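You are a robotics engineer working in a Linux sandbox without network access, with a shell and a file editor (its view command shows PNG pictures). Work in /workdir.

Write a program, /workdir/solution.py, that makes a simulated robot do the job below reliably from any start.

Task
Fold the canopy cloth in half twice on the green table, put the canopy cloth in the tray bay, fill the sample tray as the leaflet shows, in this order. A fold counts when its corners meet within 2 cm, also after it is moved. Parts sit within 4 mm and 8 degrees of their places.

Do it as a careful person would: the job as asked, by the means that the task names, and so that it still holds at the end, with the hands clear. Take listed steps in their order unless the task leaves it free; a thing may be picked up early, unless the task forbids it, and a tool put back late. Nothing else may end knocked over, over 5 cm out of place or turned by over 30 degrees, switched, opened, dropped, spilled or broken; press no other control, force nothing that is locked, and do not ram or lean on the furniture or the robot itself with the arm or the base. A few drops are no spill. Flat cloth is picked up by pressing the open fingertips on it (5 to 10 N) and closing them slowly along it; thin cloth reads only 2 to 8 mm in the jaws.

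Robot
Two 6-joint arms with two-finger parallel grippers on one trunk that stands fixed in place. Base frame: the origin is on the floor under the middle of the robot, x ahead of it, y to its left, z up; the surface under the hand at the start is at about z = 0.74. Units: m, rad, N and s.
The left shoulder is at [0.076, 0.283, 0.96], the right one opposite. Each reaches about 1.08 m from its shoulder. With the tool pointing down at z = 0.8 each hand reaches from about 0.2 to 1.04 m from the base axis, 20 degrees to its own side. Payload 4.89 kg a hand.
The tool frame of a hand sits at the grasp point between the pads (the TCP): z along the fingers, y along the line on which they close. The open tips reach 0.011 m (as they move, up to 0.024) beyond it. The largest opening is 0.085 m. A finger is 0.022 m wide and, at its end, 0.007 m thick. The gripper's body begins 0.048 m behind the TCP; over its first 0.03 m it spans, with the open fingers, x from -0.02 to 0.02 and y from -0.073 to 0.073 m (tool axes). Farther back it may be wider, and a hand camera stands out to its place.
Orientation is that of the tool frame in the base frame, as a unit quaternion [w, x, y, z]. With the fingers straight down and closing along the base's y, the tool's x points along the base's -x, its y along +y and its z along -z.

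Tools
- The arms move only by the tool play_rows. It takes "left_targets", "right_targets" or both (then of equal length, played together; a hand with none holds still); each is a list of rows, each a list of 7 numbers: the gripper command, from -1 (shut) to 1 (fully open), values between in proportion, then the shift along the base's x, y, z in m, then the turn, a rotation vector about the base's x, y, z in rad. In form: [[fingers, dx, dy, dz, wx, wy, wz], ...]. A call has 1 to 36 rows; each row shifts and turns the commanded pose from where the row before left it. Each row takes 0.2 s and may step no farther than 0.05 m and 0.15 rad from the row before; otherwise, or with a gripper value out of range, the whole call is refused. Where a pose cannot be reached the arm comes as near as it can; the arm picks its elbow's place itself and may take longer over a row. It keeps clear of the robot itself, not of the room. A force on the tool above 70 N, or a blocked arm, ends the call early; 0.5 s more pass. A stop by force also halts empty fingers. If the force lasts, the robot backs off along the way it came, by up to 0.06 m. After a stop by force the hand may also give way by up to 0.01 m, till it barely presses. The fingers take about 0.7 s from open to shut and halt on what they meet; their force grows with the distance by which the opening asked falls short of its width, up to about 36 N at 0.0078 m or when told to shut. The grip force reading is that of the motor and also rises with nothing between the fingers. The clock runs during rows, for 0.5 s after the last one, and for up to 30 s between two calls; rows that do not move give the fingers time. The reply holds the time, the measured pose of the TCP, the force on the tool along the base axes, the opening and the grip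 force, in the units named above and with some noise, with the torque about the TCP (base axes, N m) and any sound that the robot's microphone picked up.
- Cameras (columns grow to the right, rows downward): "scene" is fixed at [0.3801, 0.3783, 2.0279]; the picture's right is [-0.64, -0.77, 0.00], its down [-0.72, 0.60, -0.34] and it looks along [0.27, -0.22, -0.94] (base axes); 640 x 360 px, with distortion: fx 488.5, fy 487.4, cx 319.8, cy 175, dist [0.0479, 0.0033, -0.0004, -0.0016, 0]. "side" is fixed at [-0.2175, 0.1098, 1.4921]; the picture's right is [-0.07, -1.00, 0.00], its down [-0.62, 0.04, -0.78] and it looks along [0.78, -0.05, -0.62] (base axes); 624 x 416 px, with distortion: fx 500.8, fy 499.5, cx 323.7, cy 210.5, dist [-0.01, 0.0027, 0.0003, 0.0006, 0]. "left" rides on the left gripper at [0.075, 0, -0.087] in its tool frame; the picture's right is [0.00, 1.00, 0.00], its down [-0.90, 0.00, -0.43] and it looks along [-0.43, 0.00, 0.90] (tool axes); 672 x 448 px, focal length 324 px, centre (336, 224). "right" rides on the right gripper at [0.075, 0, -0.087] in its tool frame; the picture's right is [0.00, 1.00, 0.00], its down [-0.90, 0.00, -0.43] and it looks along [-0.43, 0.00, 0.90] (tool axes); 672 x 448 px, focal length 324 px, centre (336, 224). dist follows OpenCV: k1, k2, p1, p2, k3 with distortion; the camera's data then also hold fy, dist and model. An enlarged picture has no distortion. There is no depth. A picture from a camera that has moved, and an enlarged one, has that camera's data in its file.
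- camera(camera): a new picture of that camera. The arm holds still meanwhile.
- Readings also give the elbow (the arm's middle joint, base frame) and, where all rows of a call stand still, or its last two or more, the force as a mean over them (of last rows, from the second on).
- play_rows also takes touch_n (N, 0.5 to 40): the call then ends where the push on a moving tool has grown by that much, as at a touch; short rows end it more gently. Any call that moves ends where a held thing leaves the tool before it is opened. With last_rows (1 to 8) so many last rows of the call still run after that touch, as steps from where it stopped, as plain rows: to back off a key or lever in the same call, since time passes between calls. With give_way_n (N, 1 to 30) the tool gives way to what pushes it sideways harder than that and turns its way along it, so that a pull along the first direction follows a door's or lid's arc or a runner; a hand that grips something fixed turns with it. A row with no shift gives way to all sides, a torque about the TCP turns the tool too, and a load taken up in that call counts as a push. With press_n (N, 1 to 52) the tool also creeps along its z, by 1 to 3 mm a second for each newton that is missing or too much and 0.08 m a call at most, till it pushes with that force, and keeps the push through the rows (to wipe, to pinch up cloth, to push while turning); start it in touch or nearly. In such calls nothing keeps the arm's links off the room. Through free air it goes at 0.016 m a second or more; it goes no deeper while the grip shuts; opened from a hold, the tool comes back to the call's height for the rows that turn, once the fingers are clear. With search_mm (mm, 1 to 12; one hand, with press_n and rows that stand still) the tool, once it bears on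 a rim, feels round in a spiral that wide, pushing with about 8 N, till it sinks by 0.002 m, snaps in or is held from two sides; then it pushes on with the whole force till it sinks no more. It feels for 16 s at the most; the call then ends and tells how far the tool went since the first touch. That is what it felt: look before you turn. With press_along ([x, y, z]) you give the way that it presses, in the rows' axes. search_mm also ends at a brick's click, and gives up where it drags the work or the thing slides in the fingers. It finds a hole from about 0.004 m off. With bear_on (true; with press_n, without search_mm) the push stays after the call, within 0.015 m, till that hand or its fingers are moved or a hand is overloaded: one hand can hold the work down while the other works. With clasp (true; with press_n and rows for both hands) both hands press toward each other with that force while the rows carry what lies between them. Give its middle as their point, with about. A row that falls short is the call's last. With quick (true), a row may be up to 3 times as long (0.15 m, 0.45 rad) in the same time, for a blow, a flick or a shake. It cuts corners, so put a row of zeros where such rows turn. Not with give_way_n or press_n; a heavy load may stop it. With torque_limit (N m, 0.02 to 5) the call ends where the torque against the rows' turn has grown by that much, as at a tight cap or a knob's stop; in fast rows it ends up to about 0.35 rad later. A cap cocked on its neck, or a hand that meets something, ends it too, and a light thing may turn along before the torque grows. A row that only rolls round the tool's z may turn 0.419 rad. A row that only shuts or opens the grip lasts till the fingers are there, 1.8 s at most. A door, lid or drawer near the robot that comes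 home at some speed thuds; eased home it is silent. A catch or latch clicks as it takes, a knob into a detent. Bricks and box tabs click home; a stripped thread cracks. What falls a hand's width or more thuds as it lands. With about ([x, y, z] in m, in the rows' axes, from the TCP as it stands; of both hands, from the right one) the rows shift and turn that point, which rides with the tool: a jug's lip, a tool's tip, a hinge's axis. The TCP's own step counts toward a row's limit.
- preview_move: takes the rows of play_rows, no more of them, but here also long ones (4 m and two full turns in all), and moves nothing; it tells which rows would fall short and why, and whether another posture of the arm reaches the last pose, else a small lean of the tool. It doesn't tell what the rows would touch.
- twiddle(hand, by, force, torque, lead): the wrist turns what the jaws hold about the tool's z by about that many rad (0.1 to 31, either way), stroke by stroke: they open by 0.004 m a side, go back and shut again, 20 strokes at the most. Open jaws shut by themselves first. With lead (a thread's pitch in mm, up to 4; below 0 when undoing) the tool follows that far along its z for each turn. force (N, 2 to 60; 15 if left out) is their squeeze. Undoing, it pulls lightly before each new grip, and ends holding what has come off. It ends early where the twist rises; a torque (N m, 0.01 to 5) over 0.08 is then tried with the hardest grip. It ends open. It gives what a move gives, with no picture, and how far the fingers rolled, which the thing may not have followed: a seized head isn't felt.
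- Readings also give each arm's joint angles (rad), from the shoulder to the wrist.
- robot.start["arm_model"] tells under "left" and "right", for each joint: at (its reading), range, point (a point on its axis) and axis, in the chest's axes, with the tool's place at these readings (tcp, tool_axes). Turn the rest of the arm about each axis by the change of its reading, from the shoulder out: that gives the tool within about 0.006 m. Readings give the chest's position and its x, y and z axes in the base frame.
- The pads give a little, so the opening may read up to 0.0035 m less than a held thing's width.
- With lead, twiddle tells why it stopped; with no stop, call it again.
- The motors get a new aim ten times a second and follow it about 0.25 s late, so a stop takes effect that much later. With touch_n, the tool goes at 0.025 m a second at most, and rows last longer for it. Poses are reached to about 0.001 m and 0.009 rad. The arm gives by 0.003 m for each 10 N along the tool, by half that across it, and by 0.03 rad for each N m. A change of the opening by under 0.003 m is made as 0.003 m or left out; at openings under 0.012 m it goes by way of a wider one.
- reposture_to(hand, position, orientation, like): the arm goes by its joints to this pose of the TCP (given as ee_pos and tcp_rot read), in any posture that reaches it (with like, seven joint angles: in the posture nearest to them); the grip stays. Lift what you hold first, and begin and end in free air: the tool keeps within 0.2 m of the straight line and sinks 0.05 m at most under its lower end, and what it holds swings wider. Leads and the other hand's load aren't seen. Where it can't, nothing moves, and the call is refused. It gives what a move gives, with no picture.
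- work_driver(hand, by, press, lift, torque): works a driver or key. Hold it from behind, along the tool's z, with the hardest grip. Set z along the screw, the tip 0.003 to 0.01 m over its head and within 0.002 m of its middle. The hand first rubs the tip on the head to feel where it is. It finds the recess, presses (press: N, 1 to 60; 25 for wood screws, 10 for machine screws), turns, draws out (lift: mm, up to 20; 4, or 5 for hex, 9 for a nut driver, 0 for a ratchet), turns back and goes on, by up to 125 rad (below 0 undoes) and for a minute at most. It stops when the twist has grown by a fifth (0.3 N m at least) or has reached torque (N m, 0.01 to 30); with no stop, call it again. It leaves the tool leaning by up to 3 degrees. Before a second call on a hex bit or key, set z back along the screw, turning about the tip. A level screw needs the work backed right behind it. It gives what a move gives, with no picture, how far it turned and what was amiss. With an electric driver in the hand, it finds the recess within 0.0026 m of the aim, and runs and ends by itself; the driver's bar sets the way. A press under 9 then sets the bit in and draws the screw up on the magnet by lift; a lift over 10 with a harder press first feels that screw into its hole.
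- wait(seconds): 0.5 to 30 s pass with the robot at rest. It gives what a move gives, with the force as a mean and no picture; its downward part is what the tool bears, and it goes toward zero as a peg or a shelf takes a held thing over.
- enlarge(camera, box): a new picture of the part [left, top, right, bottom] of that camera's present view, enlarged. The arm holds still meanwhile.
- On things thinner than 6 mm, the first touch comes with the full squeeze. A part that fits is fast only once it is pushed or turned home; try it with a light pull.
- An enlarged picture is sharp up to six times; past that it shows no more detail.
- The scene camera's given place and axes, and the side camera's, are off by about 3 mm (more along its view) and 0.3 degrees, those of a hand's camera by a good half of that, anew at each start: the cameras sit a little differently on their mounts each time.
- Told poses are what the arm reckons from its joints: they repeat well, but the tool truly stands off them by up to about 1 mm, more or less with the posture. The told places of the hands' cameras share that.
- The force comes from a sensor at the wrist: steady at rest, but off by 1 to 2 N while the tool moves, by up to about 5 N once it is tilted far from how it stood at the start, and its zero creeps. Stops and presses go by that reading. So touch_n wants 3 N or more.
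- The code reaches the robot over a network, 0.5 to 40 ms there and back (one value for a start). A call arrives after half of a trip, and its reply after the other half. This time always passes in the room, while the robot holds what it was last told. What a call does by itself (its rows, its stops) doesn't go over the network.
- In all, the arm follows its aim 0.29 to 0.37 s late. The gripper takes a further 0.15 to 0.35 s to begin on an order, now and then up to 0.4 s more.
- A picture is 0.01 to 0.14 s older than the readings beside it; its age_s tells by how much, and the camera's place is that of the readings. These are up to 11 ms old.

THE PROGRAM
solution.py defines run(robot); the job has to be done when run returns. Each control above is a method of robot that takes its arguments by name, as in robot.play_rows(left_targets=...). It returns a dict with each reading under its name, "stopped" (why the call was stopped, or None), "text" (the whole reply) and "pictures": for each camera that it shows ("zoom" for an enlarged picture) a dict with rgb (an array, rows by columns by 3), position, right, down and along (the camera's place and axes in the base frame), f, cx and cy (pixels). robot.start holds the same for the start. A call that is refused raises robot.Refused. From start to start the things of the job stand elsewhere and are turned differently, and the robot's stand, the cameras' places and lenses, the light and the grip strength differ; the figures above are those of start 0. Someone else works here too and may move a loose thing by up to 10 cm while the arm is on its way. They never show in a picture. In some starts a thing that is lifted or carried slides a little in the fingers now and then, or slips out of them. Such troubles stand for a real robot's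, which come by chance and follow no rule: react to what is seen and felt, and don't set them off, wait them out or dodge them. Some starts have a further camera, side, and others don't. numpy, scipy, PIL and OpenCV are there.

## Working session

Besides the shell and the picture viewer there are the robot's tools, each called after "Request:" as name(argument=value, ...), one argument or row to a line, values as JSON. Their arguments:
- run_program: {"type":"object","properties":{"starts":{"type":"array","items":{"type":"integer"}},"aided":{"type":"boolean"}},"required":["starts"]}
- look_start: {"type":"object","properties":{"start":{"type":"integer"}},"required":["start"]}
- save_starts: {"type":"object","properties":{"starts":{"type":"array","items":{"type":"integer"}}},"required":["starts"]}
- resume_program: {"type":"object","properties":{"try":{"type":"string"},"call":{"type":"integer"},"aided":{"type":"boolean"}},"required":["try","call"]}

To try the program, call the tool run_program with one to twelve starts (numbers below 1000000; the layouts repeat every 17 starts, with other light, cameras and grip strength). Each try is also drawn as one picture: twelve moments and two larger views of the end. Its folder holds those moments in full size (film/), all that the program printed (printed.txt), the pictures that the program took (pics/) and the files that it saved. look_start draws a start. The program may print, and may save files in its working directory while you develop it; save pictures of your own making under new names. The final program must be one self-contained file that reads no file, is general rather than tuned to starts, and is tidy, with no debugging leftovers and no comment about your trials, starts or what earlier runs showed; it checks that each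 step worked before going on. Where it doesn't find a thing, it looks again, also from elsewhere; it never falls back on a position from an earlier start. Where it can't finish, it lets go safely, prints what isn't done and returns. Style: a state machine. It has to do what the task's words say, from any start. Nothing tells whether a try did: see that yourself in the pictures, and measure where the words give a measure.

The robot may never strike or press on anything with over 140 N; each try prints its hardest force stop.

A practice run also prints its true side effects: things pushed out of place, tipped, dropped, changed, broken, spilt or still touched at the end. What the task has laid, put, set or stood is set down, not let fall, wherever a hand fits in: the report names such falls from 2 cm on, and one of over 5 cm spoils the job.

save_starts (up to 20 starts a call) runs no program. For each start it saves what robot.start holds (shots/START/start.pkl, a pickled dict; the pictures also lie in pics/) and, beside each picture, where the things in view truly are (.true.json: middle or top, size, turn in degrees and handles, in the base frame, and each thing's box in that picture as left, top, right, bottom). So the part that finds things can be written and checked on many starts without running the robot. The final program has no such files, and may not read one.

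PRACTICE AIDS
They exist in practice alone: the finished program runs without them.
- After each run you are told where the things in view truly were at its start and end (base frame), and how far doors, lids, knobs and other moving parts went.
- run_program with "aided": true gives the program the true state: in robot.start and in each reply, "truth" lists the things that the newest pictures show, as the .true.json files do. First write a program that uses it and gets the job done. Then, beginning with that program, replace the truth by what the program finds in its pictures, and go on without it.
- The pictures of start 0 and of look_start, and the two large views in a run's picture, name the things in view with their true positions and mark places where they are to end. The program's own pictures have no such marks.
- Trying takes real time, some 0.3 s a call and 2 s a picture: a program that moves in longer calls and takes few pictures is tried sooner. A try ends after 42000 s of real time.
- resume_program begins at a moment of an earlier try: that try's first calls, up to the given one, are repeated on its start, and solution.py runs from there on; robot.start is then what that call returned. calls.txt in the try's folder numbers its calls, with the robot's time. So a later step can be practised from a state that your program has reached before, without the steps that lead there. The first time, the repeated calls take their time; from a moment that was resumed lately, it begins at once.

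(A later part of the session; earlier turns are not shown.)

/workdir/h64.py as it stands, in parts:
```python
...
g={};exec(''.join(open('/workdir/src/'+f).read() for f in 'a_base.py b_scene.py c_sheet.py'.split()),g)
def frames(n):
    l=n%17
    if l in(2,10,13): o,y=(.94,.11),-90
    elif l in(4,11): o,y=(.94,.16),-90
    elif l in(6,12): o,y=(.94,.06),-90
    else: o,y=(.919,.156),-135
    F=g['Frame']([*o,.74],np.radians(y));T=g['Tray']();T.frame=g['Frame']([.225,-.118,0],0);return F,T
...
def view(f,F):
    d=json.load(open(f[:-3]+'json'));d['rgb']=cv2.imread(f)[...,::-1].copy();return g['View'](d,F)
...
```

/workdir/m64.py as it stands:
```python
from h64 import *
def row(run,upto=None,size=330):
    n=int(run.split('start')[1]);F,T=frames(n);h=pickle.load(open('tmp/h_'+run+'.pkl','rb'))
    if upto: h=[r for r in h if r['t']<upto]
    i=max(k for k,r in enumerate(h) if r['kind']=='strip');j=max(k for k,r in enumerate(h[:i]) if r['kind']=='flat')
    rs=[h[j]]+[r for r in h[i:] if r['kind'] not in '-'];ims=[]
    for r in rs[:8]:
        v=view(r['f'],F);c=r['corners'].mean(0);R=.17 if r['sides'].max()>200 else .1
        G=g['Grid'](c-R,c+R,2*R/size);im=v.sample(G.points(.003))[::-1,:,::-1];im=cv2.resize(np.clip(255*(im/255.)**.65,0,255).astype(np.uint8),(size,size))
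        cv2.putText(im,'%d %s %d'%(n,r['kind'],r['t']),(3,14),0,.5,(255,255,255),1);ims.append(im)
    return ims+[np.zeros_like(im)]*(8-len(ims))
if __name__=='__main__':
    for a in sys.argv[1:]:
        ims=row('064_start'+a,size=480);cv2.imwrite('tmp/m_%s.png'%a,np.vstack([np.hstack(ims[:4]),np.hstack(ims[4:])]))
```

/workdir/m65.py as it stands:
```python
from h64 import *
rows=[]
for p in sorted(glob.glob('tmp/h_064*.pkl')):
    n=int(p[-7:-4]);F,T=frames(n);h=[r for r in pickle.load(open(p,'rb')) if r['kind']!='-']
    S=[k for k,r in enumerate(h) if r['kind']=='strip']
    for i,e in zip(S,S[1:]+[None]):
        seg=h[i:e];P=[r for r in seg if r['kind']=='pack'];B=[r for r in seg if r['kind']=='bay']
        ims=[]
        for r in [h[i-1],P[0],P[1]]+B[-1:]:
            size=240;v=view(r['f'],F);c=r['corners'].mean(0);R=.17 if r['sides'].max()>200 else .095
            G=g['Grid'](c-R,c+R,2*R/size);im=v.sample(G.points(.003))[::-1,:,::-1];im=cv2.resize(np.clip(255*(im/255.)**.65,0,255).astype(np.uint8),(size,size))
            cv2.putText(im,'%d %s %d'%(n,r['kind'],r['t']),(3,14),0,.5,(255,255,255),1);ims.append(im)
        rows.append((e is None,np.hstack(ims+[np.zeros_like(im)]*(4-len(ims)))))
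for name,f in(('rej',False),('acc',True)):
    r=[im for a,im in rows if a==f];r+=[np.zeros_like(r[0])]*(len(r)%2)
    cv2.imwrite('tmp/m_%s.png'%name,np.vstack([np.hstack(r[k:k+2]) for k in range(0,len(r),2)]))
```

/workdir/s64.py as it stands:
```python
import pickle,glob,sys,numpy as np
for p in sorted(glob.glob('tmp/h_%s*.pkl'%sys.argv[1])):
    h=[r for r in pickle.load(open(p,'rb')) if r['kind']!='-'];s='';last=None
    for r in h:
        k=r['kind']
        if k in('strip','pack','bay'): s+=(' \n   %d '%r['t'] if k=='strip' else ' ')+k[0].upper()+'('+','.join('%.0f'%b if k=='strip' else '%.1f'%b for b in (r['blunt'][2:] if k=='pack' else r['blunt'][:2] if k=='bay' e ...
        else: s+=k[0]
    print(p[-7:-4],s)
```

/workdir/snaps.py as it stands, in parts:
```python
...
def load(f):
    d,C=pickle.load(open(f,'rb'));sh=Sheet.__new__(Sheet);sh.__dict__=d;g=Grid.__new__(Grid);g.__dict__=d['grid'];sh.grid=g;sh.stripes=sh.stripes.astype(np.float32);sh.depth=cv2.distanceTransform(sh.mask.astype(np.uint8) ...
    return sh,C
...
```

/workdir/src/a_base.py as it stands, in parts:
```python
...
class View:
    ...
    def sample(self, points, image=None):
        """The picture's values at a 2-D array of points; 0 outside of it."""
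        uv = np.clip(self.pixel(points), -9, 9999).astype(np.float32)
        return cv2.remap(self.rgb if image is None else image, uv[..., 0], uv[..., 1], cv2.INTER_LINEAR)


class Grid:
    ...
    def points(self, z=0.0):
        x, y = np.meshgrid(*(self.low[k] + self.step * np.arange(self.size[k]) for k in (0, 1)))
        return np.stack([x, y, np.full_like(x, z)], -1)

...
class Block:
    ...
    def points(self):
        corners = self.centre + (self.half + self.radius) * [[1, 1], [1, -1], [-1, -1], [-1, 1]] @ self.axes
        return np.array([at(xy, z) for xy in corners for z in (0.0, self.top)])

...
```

View /workdir/tmp/m_rej.png

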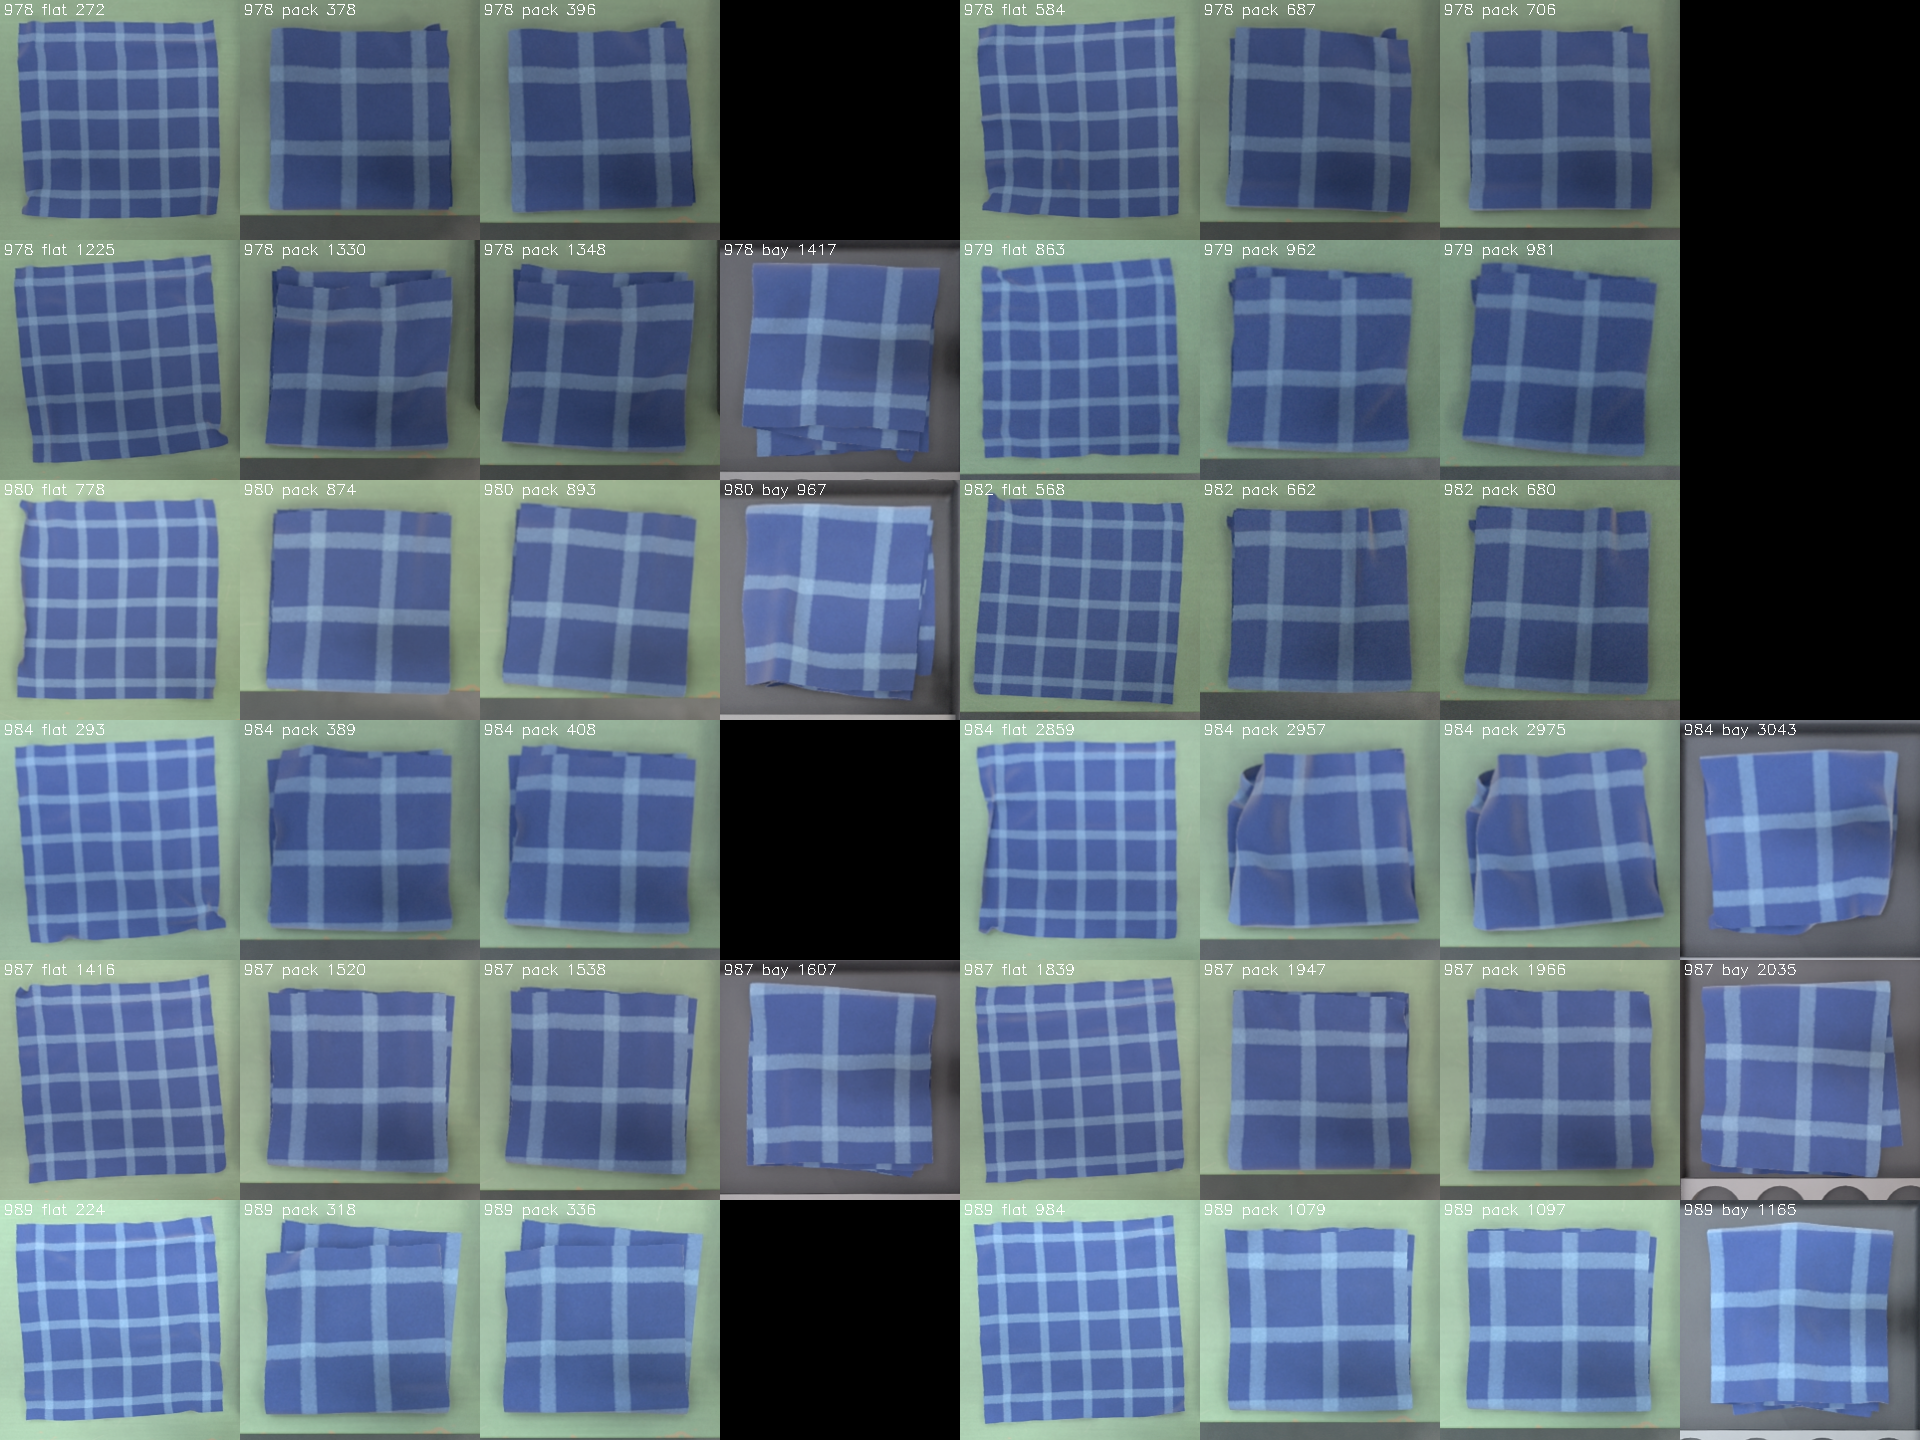

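View /workdir/tmp/m_acc.png

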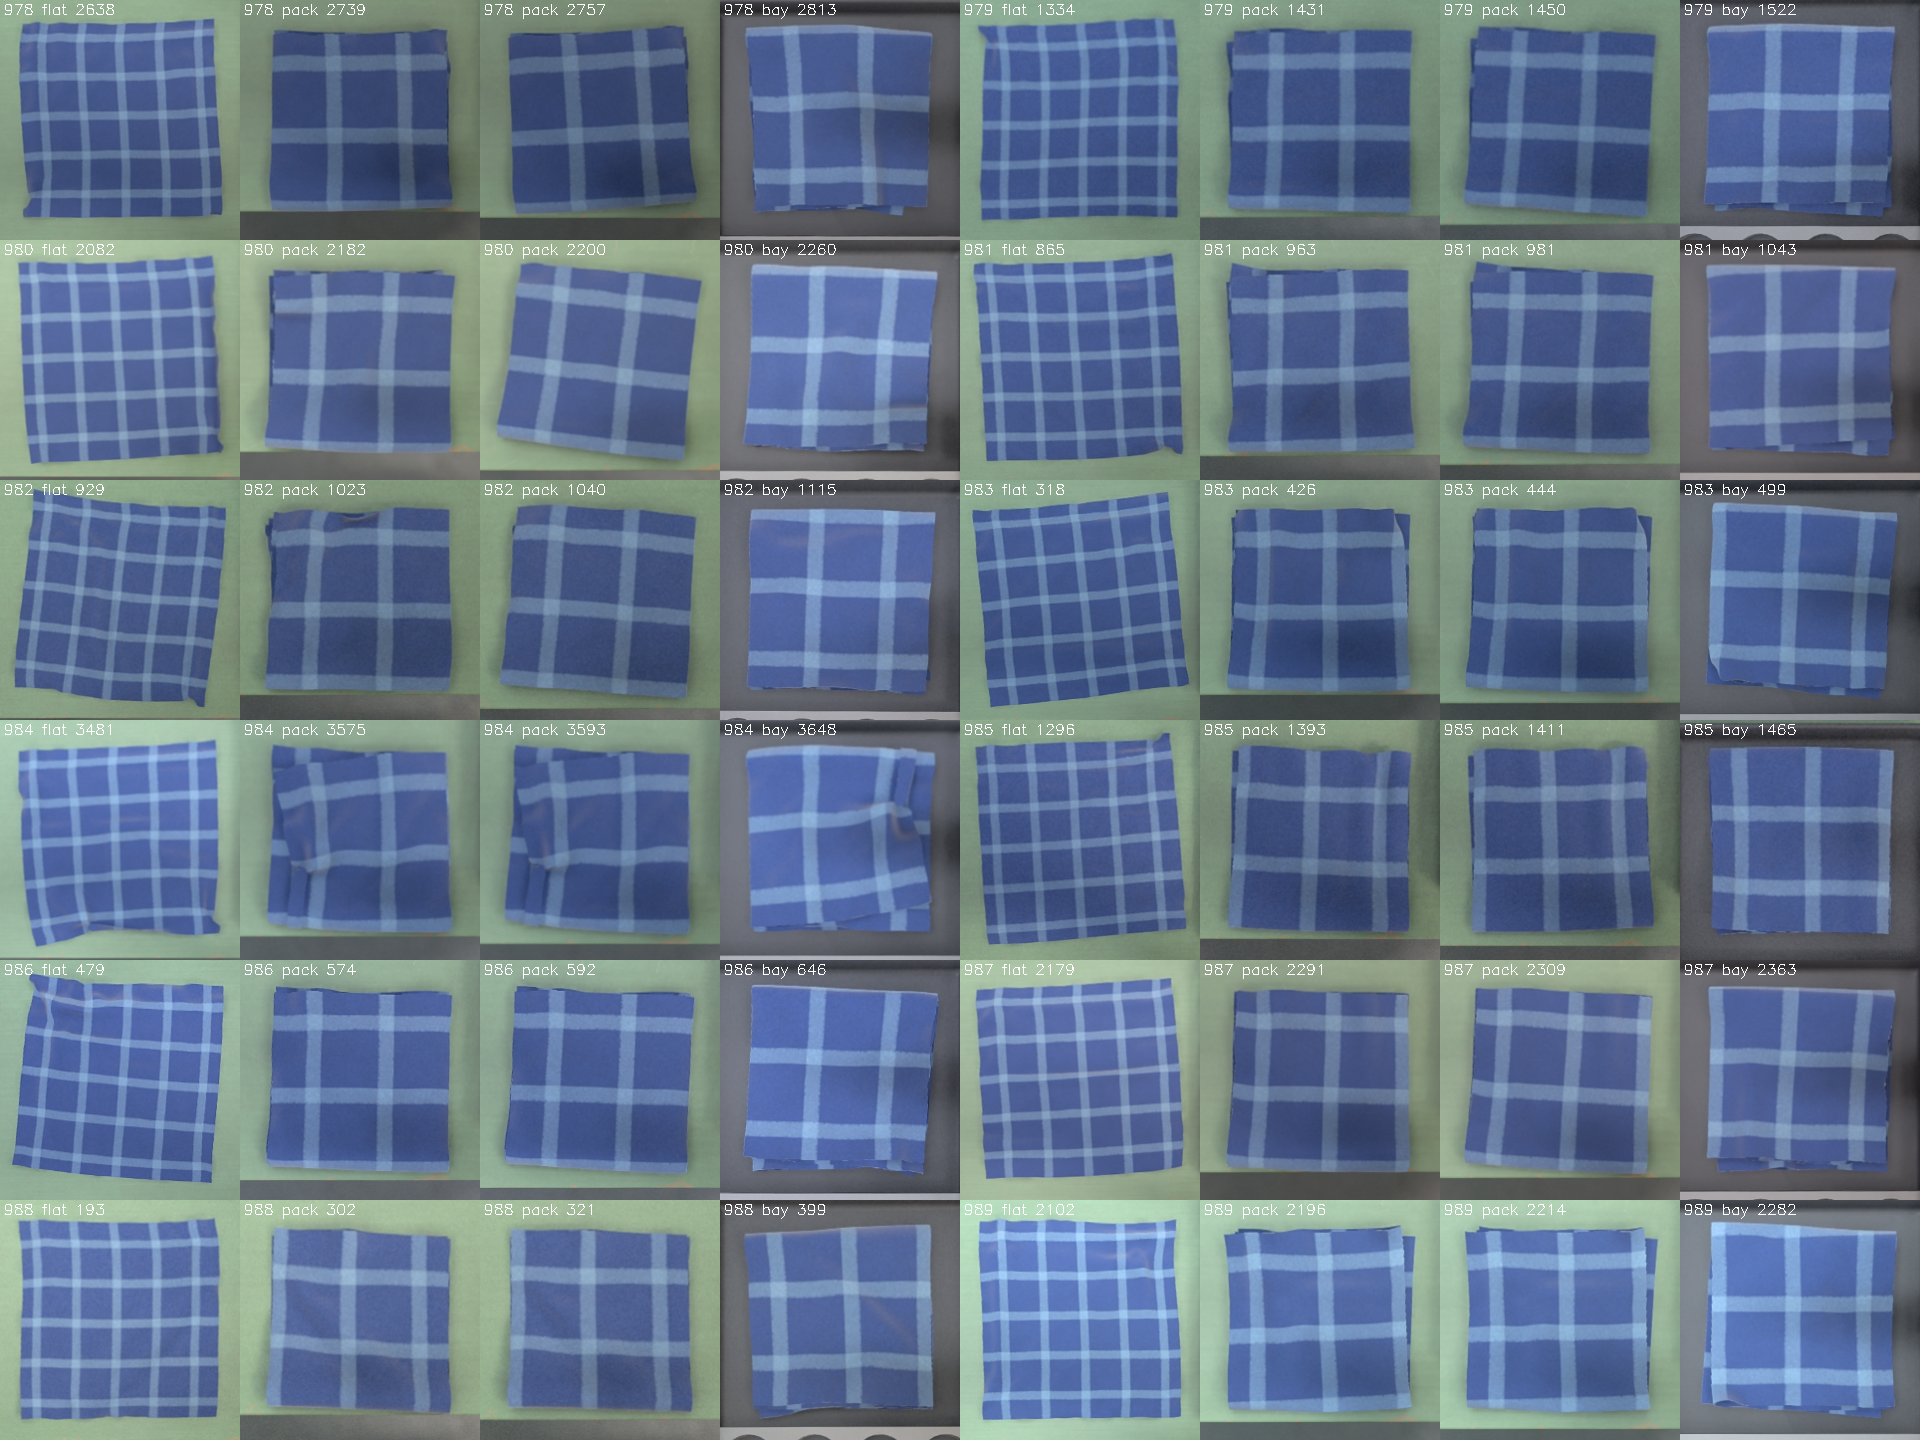

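```bash
cd /workdir; cat src/dbg.py
```

```text
import pickle, os, traceback
np.set_printoptions(precision=3, suppress=True, linewidth=200)
def start_no():
    try: return int(os.getcwd().split('start')[-1].split('_')[0].split('/')[0])
    except ValueError: return 0
PlainRig = Rig
class Rig(PlainRig):
    def __init__(s, robot):
        PlainRig.__init__(s, robot); s.T = {}; s.n = 0; s.log = []; s.notes = open('notes.txt', 'w')
        for t in robot.start.get('truth') or []: s.T[t['name']] = t
        for h in HANDS: s.jaws[h] = s.width(h)
    def note(s, *a):
        print(s.n, round(s.last['time']), *a, file=s.notes, flush=True)
    def view(s, camera, box=None):
        v = PlainRig.view(s, camera, box)
        d = dict(v.__dict__); d['rgb'] = cv2.imencode('.png', v.rgb)[1]; d['free'] = cv2.imencode('.png', v.free)[1]
        T = {k: {a: (s.frame.from_base(b) if a in ('centre', 'top', 'own_corners') else b) for a, b in t.items()} for k, t in s.T.items()}
        pickle.dump((d, T, s.frame.yaw, {h: (s.pose(h).p, s.pose(h).yaw, s.pose(h).lean, s.width(h)) for h in HANDS}), open('view_%03d_%s.pkl' % (s.n, camera), 'wb'))
        return v
    def call(s, c, **k):
        r = PlainRig.call(s, c, **k); s.n += 1
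        for t in r.get('truth') or []: s.T[t['name']] = t
        if c == 'play_rows':
            s.note(' '.join('%s %s F%s w%.1f' % (h[0], (s.tip(h) * 1000).round(), s.force(h).round(), s.width(h) * 1000) for h in HANDS if h + '_targets' in k), [x for x in k if 'targets' not in x])
            for l in r['text'].split('\n'):
                if not l.startswith(('time', 'left_', 'right_', 'chest', 'left joints', 'right joints')) and 'as much as was asked' not in l: s.note('  !', l[:200])
        return r
    def corners(s):
        return s.frame.from_base(s.T['canopy cloth']['own_corners']) if 'canopy cloth' in s.T else None
    def cloth(s):
        if 'canopy cloth' not in s.T: return ''
        c = s.T['canopy cloth']; C = s.corners(); D = np.sort(np.linalg.norm(C[:, None] - C, axis=-1)[np.triu_indices(4, 1)])
        return '%s top%d pairs%s' % ((C * 1000).round().astype(int).tolist(), (c['top_z'] - .74) * 1000, (D[[0, 1, 5]] * 1000).round().astype(int).tolist())
    def snap(s, sh, tag):
        s.note('SNAP', tag, s.cloth(), *(('area%.2f' % (sh.area / SIDE ** 2), 'sides', (sh.sides() * 1000).round(), 'flaws', (sh.flaws() * 1000).round() if sh.area > .84 * SIDE ** 2 else '') if sh.found else ()))
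        pickle.dump((sh.__dict__ | {'grid': sh.grid.__dict__, 'stripes': sh.stripes.astype(np.float16), 'depth': None}, s.corners()), open('snap_%03d_%s.pkl' % (s.n, tag), 'wb'))
PlainFolder = Folder
class Folder(PlainFolder):
    def _centred(s, grip, sheet, view):
        pose = grip.pose; q = PlainFolder._centred(s, grip, sheet, view); s.rig.note('CENTRE', ((q.p - pose.p) * 1000).round(1), 'lean', q.lean, s.rig.cloth()); return q
    def corner_height(s, sheet, k):
        z = PlainFolder.corner_height(s, sheet, k); C = s.rig.corners()
        t = 0 if C is None else C[np.linalg.norm(C[:, :2] - sheet.corners()[k], axis=1).argmin(), 2]
        s.rig.note('HEIGHT', k, '%.1f %.1f' % (z * 1000, t * 1000)); s.rig.log.append('h%d=%.1f(%.0f)' % (k, z * 1000, t * 1000)); return z
    def pinch(s, grips, **k):
        ok = PlainFolder.pinch(s, grips, **k)
        for h in grips if s.rig.T else (): s.rig.view(h)
        s.rig.note('PINCHED', s.rig.cloth()); return ok
    def _lay_poses(s, hand, x, scale):
        r = PlainFolder._lay_poses(s, hand, x, scale); s.rig.note('LAY', hand, r and [p.lean for p in r[3:]]); return r
class Smoother(Smoother):
    def _sweep(s, xy, way, first, last, lean, force):
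        s.rig.note('SWEEP', 'brush' if lean else 'stretch', first); super()._sweep(xy, way, first, last, lean, force)
PlainScooper = Scooper
class Scooper(PlainScooper):
    def spied(s, method, *a):
        rig = s.rig; play = rig.play; rig.note('FRONT', s.front, s.depth, s.overhang(a[0]), a[0].slant())
        def spy(rows, **k):
            ok = play(rows, **k); h = list(rows)[0]
            if rig.jaws[h] < 0.03 and len(rows) == 1 and rig.T: rig.view(h); rig.note('   ', rig.cloth())
            return ok
        rig.play = spy
        try: return method(s, *a)
        finally: del rig.play
    def stow(s, *a): return s.spied(PlainScooper.stow, *a)
    def fold(s, *a): return s.spied(PlainScooper.fold, *a)
PlainFiller = Filler
SCORE = [0]; _fitted, _examine = Part.fitted, Part.examine
def fitted(s, *a):
    r = _fitted(s, *a); SCORE[0] = r[1]; return r
def examine(s, *a):
    SCORE[0] = _examine(s, *a); return SCORE[0]
Part.fitted, Part.examine = fitted, examine
import time
class Planner(Planner):
    def move(s, part):
        t = time.process_time(); m = super().move(part)
        s.rig.note('PLAN', part.name, '%.1fs' % (time.process_time() - t), *((np.array(m.start), np.array(m.end[:2]), 'seat' if m.seats else m.goal.foot, 'tilt%d' % np.degrees(m.goal.tilt())) if m else ('NONE',))); return m
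    def way(s, part, move):
        t = time.process_time(); w = super().way(part, move)
        s.rig.note('WAY', '%.1fs' % (time.process_time() - t), len(w), (np.array([p.p for p in w[::max(1, len(w) // 7)]]) * 1000).round().astype(int).tolist()); return w
class Filler(PlainFiller):
    def truth(s, part):
        t = s.rig.T.get(part.name.replace(' ', ' sample '))
        return (s.rig.frame.from_base(t['centre']), np.radians(t['yaw']) - s.rig.frame.yaw, t['tilt']) if t else (np.zeros(3), 0, 0)
    def err(s, part):
        c, yaw, tilt = s.truth(part)
        if part.foot is None: return 'none'
        return '%s%s%s' % (((part.placed([0, 0, part.kind.height / 2]) - c) * 1000).round(1), '' if part.turn is None else ' turn%d' % np.degrees(wrap(part.turn - yaw, part.kind.period)), ' tilt%d/%d' % (np.degrees(part.tilt()), tilt) if tilt or part.tilt() else '')
    def note_places(s):
        c = s.rig.blocks.get('cloth'); PlainFiller.note_places(s)
        if c: s.rig.blocks['cloth'] = c
    def sight(s, part, grip):
        ok = PlainFiller.sight(s, part, grip); s.rig.note('SIGHT', part.name, ok, '%.2f' % SCORE[0], s.err(part), (part.foot * 1000).round()); return ok
    def examine(s, part):
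        ok = PlainFiller.examine(s, part); s.rig.note('EXAMINE', part.name, ok, '%.2f' % SCORE[0], s.err(part), (part.foot * 1000).round(), part.axes[:, 2]); return ok
    def pick(s, part, grip):
        ok = PlainFiller.pick(s, part, grip); s.rig.note('PICK', part.name, ok, 'w%.1f' % (s.rig.width('right') * 1000)); return ok
    def see_tray(s, *a, **k):
        ok = PlainFiller.see_tray(s, *a, **k); t = s.rig.T.get('sample tray', {'centre': np.zeros(3)})
        s.rig.note('TRAY', ok, (s.tray.frame.origin * 1000).round(1), round(np.degrees(s.tray.frame.yaw), 2), 'true', (s.rig.frame.from_base(t['centre']) * 1000).round(1)); return ok
    def insert(s, move, *a):
        part = [p for p in s.parts if p.name == move.goal.name][0]
        s.rig.note('HELD', part.name, s.err(part))
        ok = PlainFiller.insert(s, move, *a); s.rig.note('INSERT', part.name, ok, ((s.rig.pose('right').p - move.end.on(move.goal).p) * 1000).round(1)); return ok
plain_end = strip_end
def strip_end(view, frame):
    f = plain_end(view, frame); print('END', ((f.origin - frame.origin) * 1000).round(), (f.origin * 1000).round(), round(f.yaw, 2), file=open('end.txt', 'a')); return f
def run_no():
    try: return int(os.getcwd().split('/')[-1][:3])
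    except ValueError: return 0
def resumed(robot):
    J = DJob(robot); rig = J.rig
    rig.call('camera', camera='scene'); t = rig.T['green table']; yaw = np.radians(t['yaw'])
    rig.frame = Frame(t['top'], wrap(yaw + np.pi * (np.array(t['top'][:2]) @ left_of(toward(yaw)) < 0)))
    J.tray.frame = Frame([0.225, -0.118, 0], 0)
    rig.blocks.update({'table': Block((0, 0), TABLE, 0.0), 'parts': Block((0.475, 0.0), (0.26, 0.66), 0.08), 'tray': J.tray.block()})
    t = rig.T.get('leaflet'); rig.blocks['leaflet'] = Leaflet(Frame(at(rig.frame.from_base(t['centre']) - [0, 0.0965, 0], 0), np.radians(t['yaw']) - rig.frame.yaw)) if t else Leaflet(Frame([0.12, 0.095, 0], 0))
    if rig.corners() is None: rig.view('left')
    J.cloth_place = rig.corners().mean(0)[:2]
    return J
LIMIT = 2400
FORCE = {}
class DJob(Job):
    def corners_meet(s, slack):
        s.hist.append('B' + ','.join('%.1f' % (s.sheet.bluntness(k) * 1000) for k in s.free_corners)); return Job.corners_meet(s, slack) and not (s.now == FORCE.get(start_no(), os.environ.get('UNDO')) and not s.tries['undo'])
    def track_tray(s, view):
        ok = Job.track_tray(s, view); s.rig.note('TRACK', ok, (s.tray.frame.origin * 1000).round(1), round(np.degrees(s.tray.frame.yaw), 2)); return ok
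    def see_cloth(s, *a):
        ok = Job.see_cloth(s, *a); s.rig.snap(s.sheet, s.before + '-' + s.now)
        if ok: s.hist.append('%.2f' % (s.sheet.area / SIDE ** 2) + ('/' + ','.join('%d' % round(f * 1000) + 'n' * bool(s.sheet.notch(k) > .0045) + 'b' * bool(s.sheet.bluntness(k) > .0095 > f) for k, f in enumerate(s.sheet.flaws())) if s.sheet.area > .84 * SIDE ** 2 else ''))
        if s.now not in ('inspect_flat',) and s.rig.cloth(): s.hist.append(s.rig.cloth().split('pairs')[1].replace(' ', ''))
        return ok
    def run(s, state=None, stop=()):
        state = state or s.find_work_place; s.hist = []; s.now = ''
        try:
            while state and state.__name__ not in stop:
                s.before, s.now = s.now, state.__name__; s.rig.note('STATE', s.now, s.rig.mounts if s.before == 'calibrate' else '')
                if s.now not in ('inspect_flat', 'inspect_strip', 'inspect_edge', 'inspect_packet', 'inspect_bay', 'find_work_place', 'find_front', 'find_tray', 'calibrate', 'spread'): s.hist.append({'bring_to_edge': 'e ', 'smooth': s.due and 'erbo'[s.due[0][0]] + str(s.due[0][1]), 'centre': 'c ', 'square_up': 'SQ%d' % (s.skew() * 1000 if s.now == 'square_up' else 0), 'turn_over': 'FLIP', 'choose_fold': '', 'sight_part': '.', 'pick_part': 'p', 'seat_part': 'S', 'set_part_down': 'A', 'next_part': '', 'carry_part': '', 'check_seat': '', 'count_part': '|', 'examine_part': 'E', 'release_part': '!', 'lose_track': '?'}.get(s.now, ' ' + s.now + ' '))
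                state = state(); s.hist += s.rig.log; s.rig.log = []
                if state in (s.spread, s.turn_over) and s.rig.last['time'] > LIMIT: s.hist.append('TIMEOUT'); break
                if s.now == 'survey': s.rig.note('SURVEY', *[p.name + ' ' + s.filler.err(p) + ';' for p in s.filler.parts if not p.seated])
                if s.now == 'spread': s.hist.append('s' if s.spreader.slid else 'P%d' % len(s.spreader.known) if s.spreader.laid else 'miss')
        except Exception: print(traceback.format_exc()[-900:])
        print(' '.join(''.join(h if len(h) < 2 and h != 's' else ' ' + h + ' ' for h in s.hist).split())); state is None and s.report()
def run(robot):
    DJob(robot).run()
```

```bash
cd /workdir; cat > m66.py <<'E'
from h64 import *
ims=[]
for n,t in((978,1390),(980,935),(987,1580),(987,2005),(989,1135),(987,2350)):
    F,T=frames(n);h=pickle.load(open('tmp/h_064_start%d.pkl'%n,'rb'));r=[r for r in h if r['kind']=='bay' and r['t']>t][0]
    size=560;v=view(r['f'],F);c=r['corners'].mean(0);R=.1
    G=g['Grid'](c-R,c+R,2*R/size);im=v.sample(G.points(.003))[::-1,:,::-1];im=cv2.resize(np.clip(255*(im/255.)**.75,0,255).astype(np.uint8),(size,size))
    cv2.putText(im,'%d %s %d'%(n,r['kind'],r['t']),(3,14),0,.5,(255,255,255),1);ims.append(im)
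cv2.imwrite('tmp/m.png',np.vstack([np.hstack(ims[:3]),np.hstack(ims[3:])]))
# strip_end results
for p in sorted(glob.glob('tmp/h_064*.pkl')):
    n=int(p[-7:-4]);F,T=frames(n);h=pickle.load(open(p,'rb'))
    for k,r in enumerate(h):
        if r['kind']=='pack' and h[k-1]['kind']=='-':
            e=[q for q in h[:k] if q['kind']=='edge'][-1];v=view(h[k-1]['f'],F)
            e0=g['Frame']([e['corners'][2,0],-.34+.008+.141,0],0);f=g['strip_end'](v,e0)
            print(n,int(r['t']),e['call'],r['call'],((f.origin-e0.origin)*1000).round(),round(f.yaw,3),h[k-1]['f'][-14:])
E
python m66.py; for n in 988 978 983; do python - <<E
import pickle
print($n,[(r['kind'],r['call'],r['t']) for r in pickle.load(open('/workdir/tmp/h_064_start$n.pkl','rb')) if r['kind'] in('pack','edge','bay')][:6])
E
done
```

```text
978 378 156 171 [-0. -1.  0.] 0.002 s/201_left.png
978 687 296 311 [ 5. -2.  0.] -0.018 s/353_left.png
978 1330 572 587 [12.  3.  0.] 0.015 s/641_left.png
978 2739 1182 1197 [ 1. -5.  0.] -0.011 /1265_left.png
979 962 420 435 [8. 1. 0.] 0.027 s/483_left.png
979 1431 636 651 [ 7. -3.  0.] 0.02 s/707_left.png
980 874 400 415 [ 5. -6.  0.] -0.004 s/462_left.png
980 2182 1013 1028 [ 3. -4.  0.] 0.033 /1092_left.png
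981 963 415 430 [-2. -0.  0.] 0.055 s/476_left.png
982 662 303 318 [ 4. -3.  0.] -0.009 s/359_left.png
982 1023 462 477 [ 5. -1.  0.] 0.063 s/526_left.png
983 426 173 188 [ 2. -3.  0.] -0.045 s/221_left.png
984 389 175 190 [1. 4. 0.] 0.052 s/221_left.png
984 2957 1367 1382 [-0.  2.  0.] 0.056 /1452_left.png
984 3575 1660 1675 [ 5. -2.  0.] 0.012 /1748_left.png
985 1393 630 645 [ 8. -0.  0.] -0.035 s/702_left.png
986 574 258 273 [5. 4. 0.] 0.022 s/313_left.png
987 1520 679 694 [7. 1. 0.] -0.01 s/750_left.png
987 1947 878 893 [ 5. -6.  0.] -0.029 s/953_left.png
987 2291 1034 1049 [ 9. -6.  0.] -0.016 /1112_left.png
988 302 127 142 [ 6. -5.  0.] -0.013 s/168_left.png
989 318 134 149 [17. 11.  0.] -0.086 s/176_left.png
989 1079 476 491 [3. 2. 0.] -0.002 s/541_left.png
989 2196 968 983 [5. 1. 0.] -0.017 /1047_left.png
988 [('edge', 127, 269.6), ('pack', 142, 302.8), ('pack', 153, 321.9), ('edge', 162, 343.5), ('bay', 179, 385.1), ('bay', 188, 399.9)]
978 [('edge', 156, 345.3), ('pack', 171, 378.1), ('pack', 182, 396.8), ('edge', 296, 655.2), ('pack', 311, 687.9), ('pack', 322, 706.4)]
983 [('edge', 173, 394.2), ('pack', 188, 426.1), ('pack', 199, 444.3), ('edge', 207, 464.1), ('bay', 223, 499.3)]
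```

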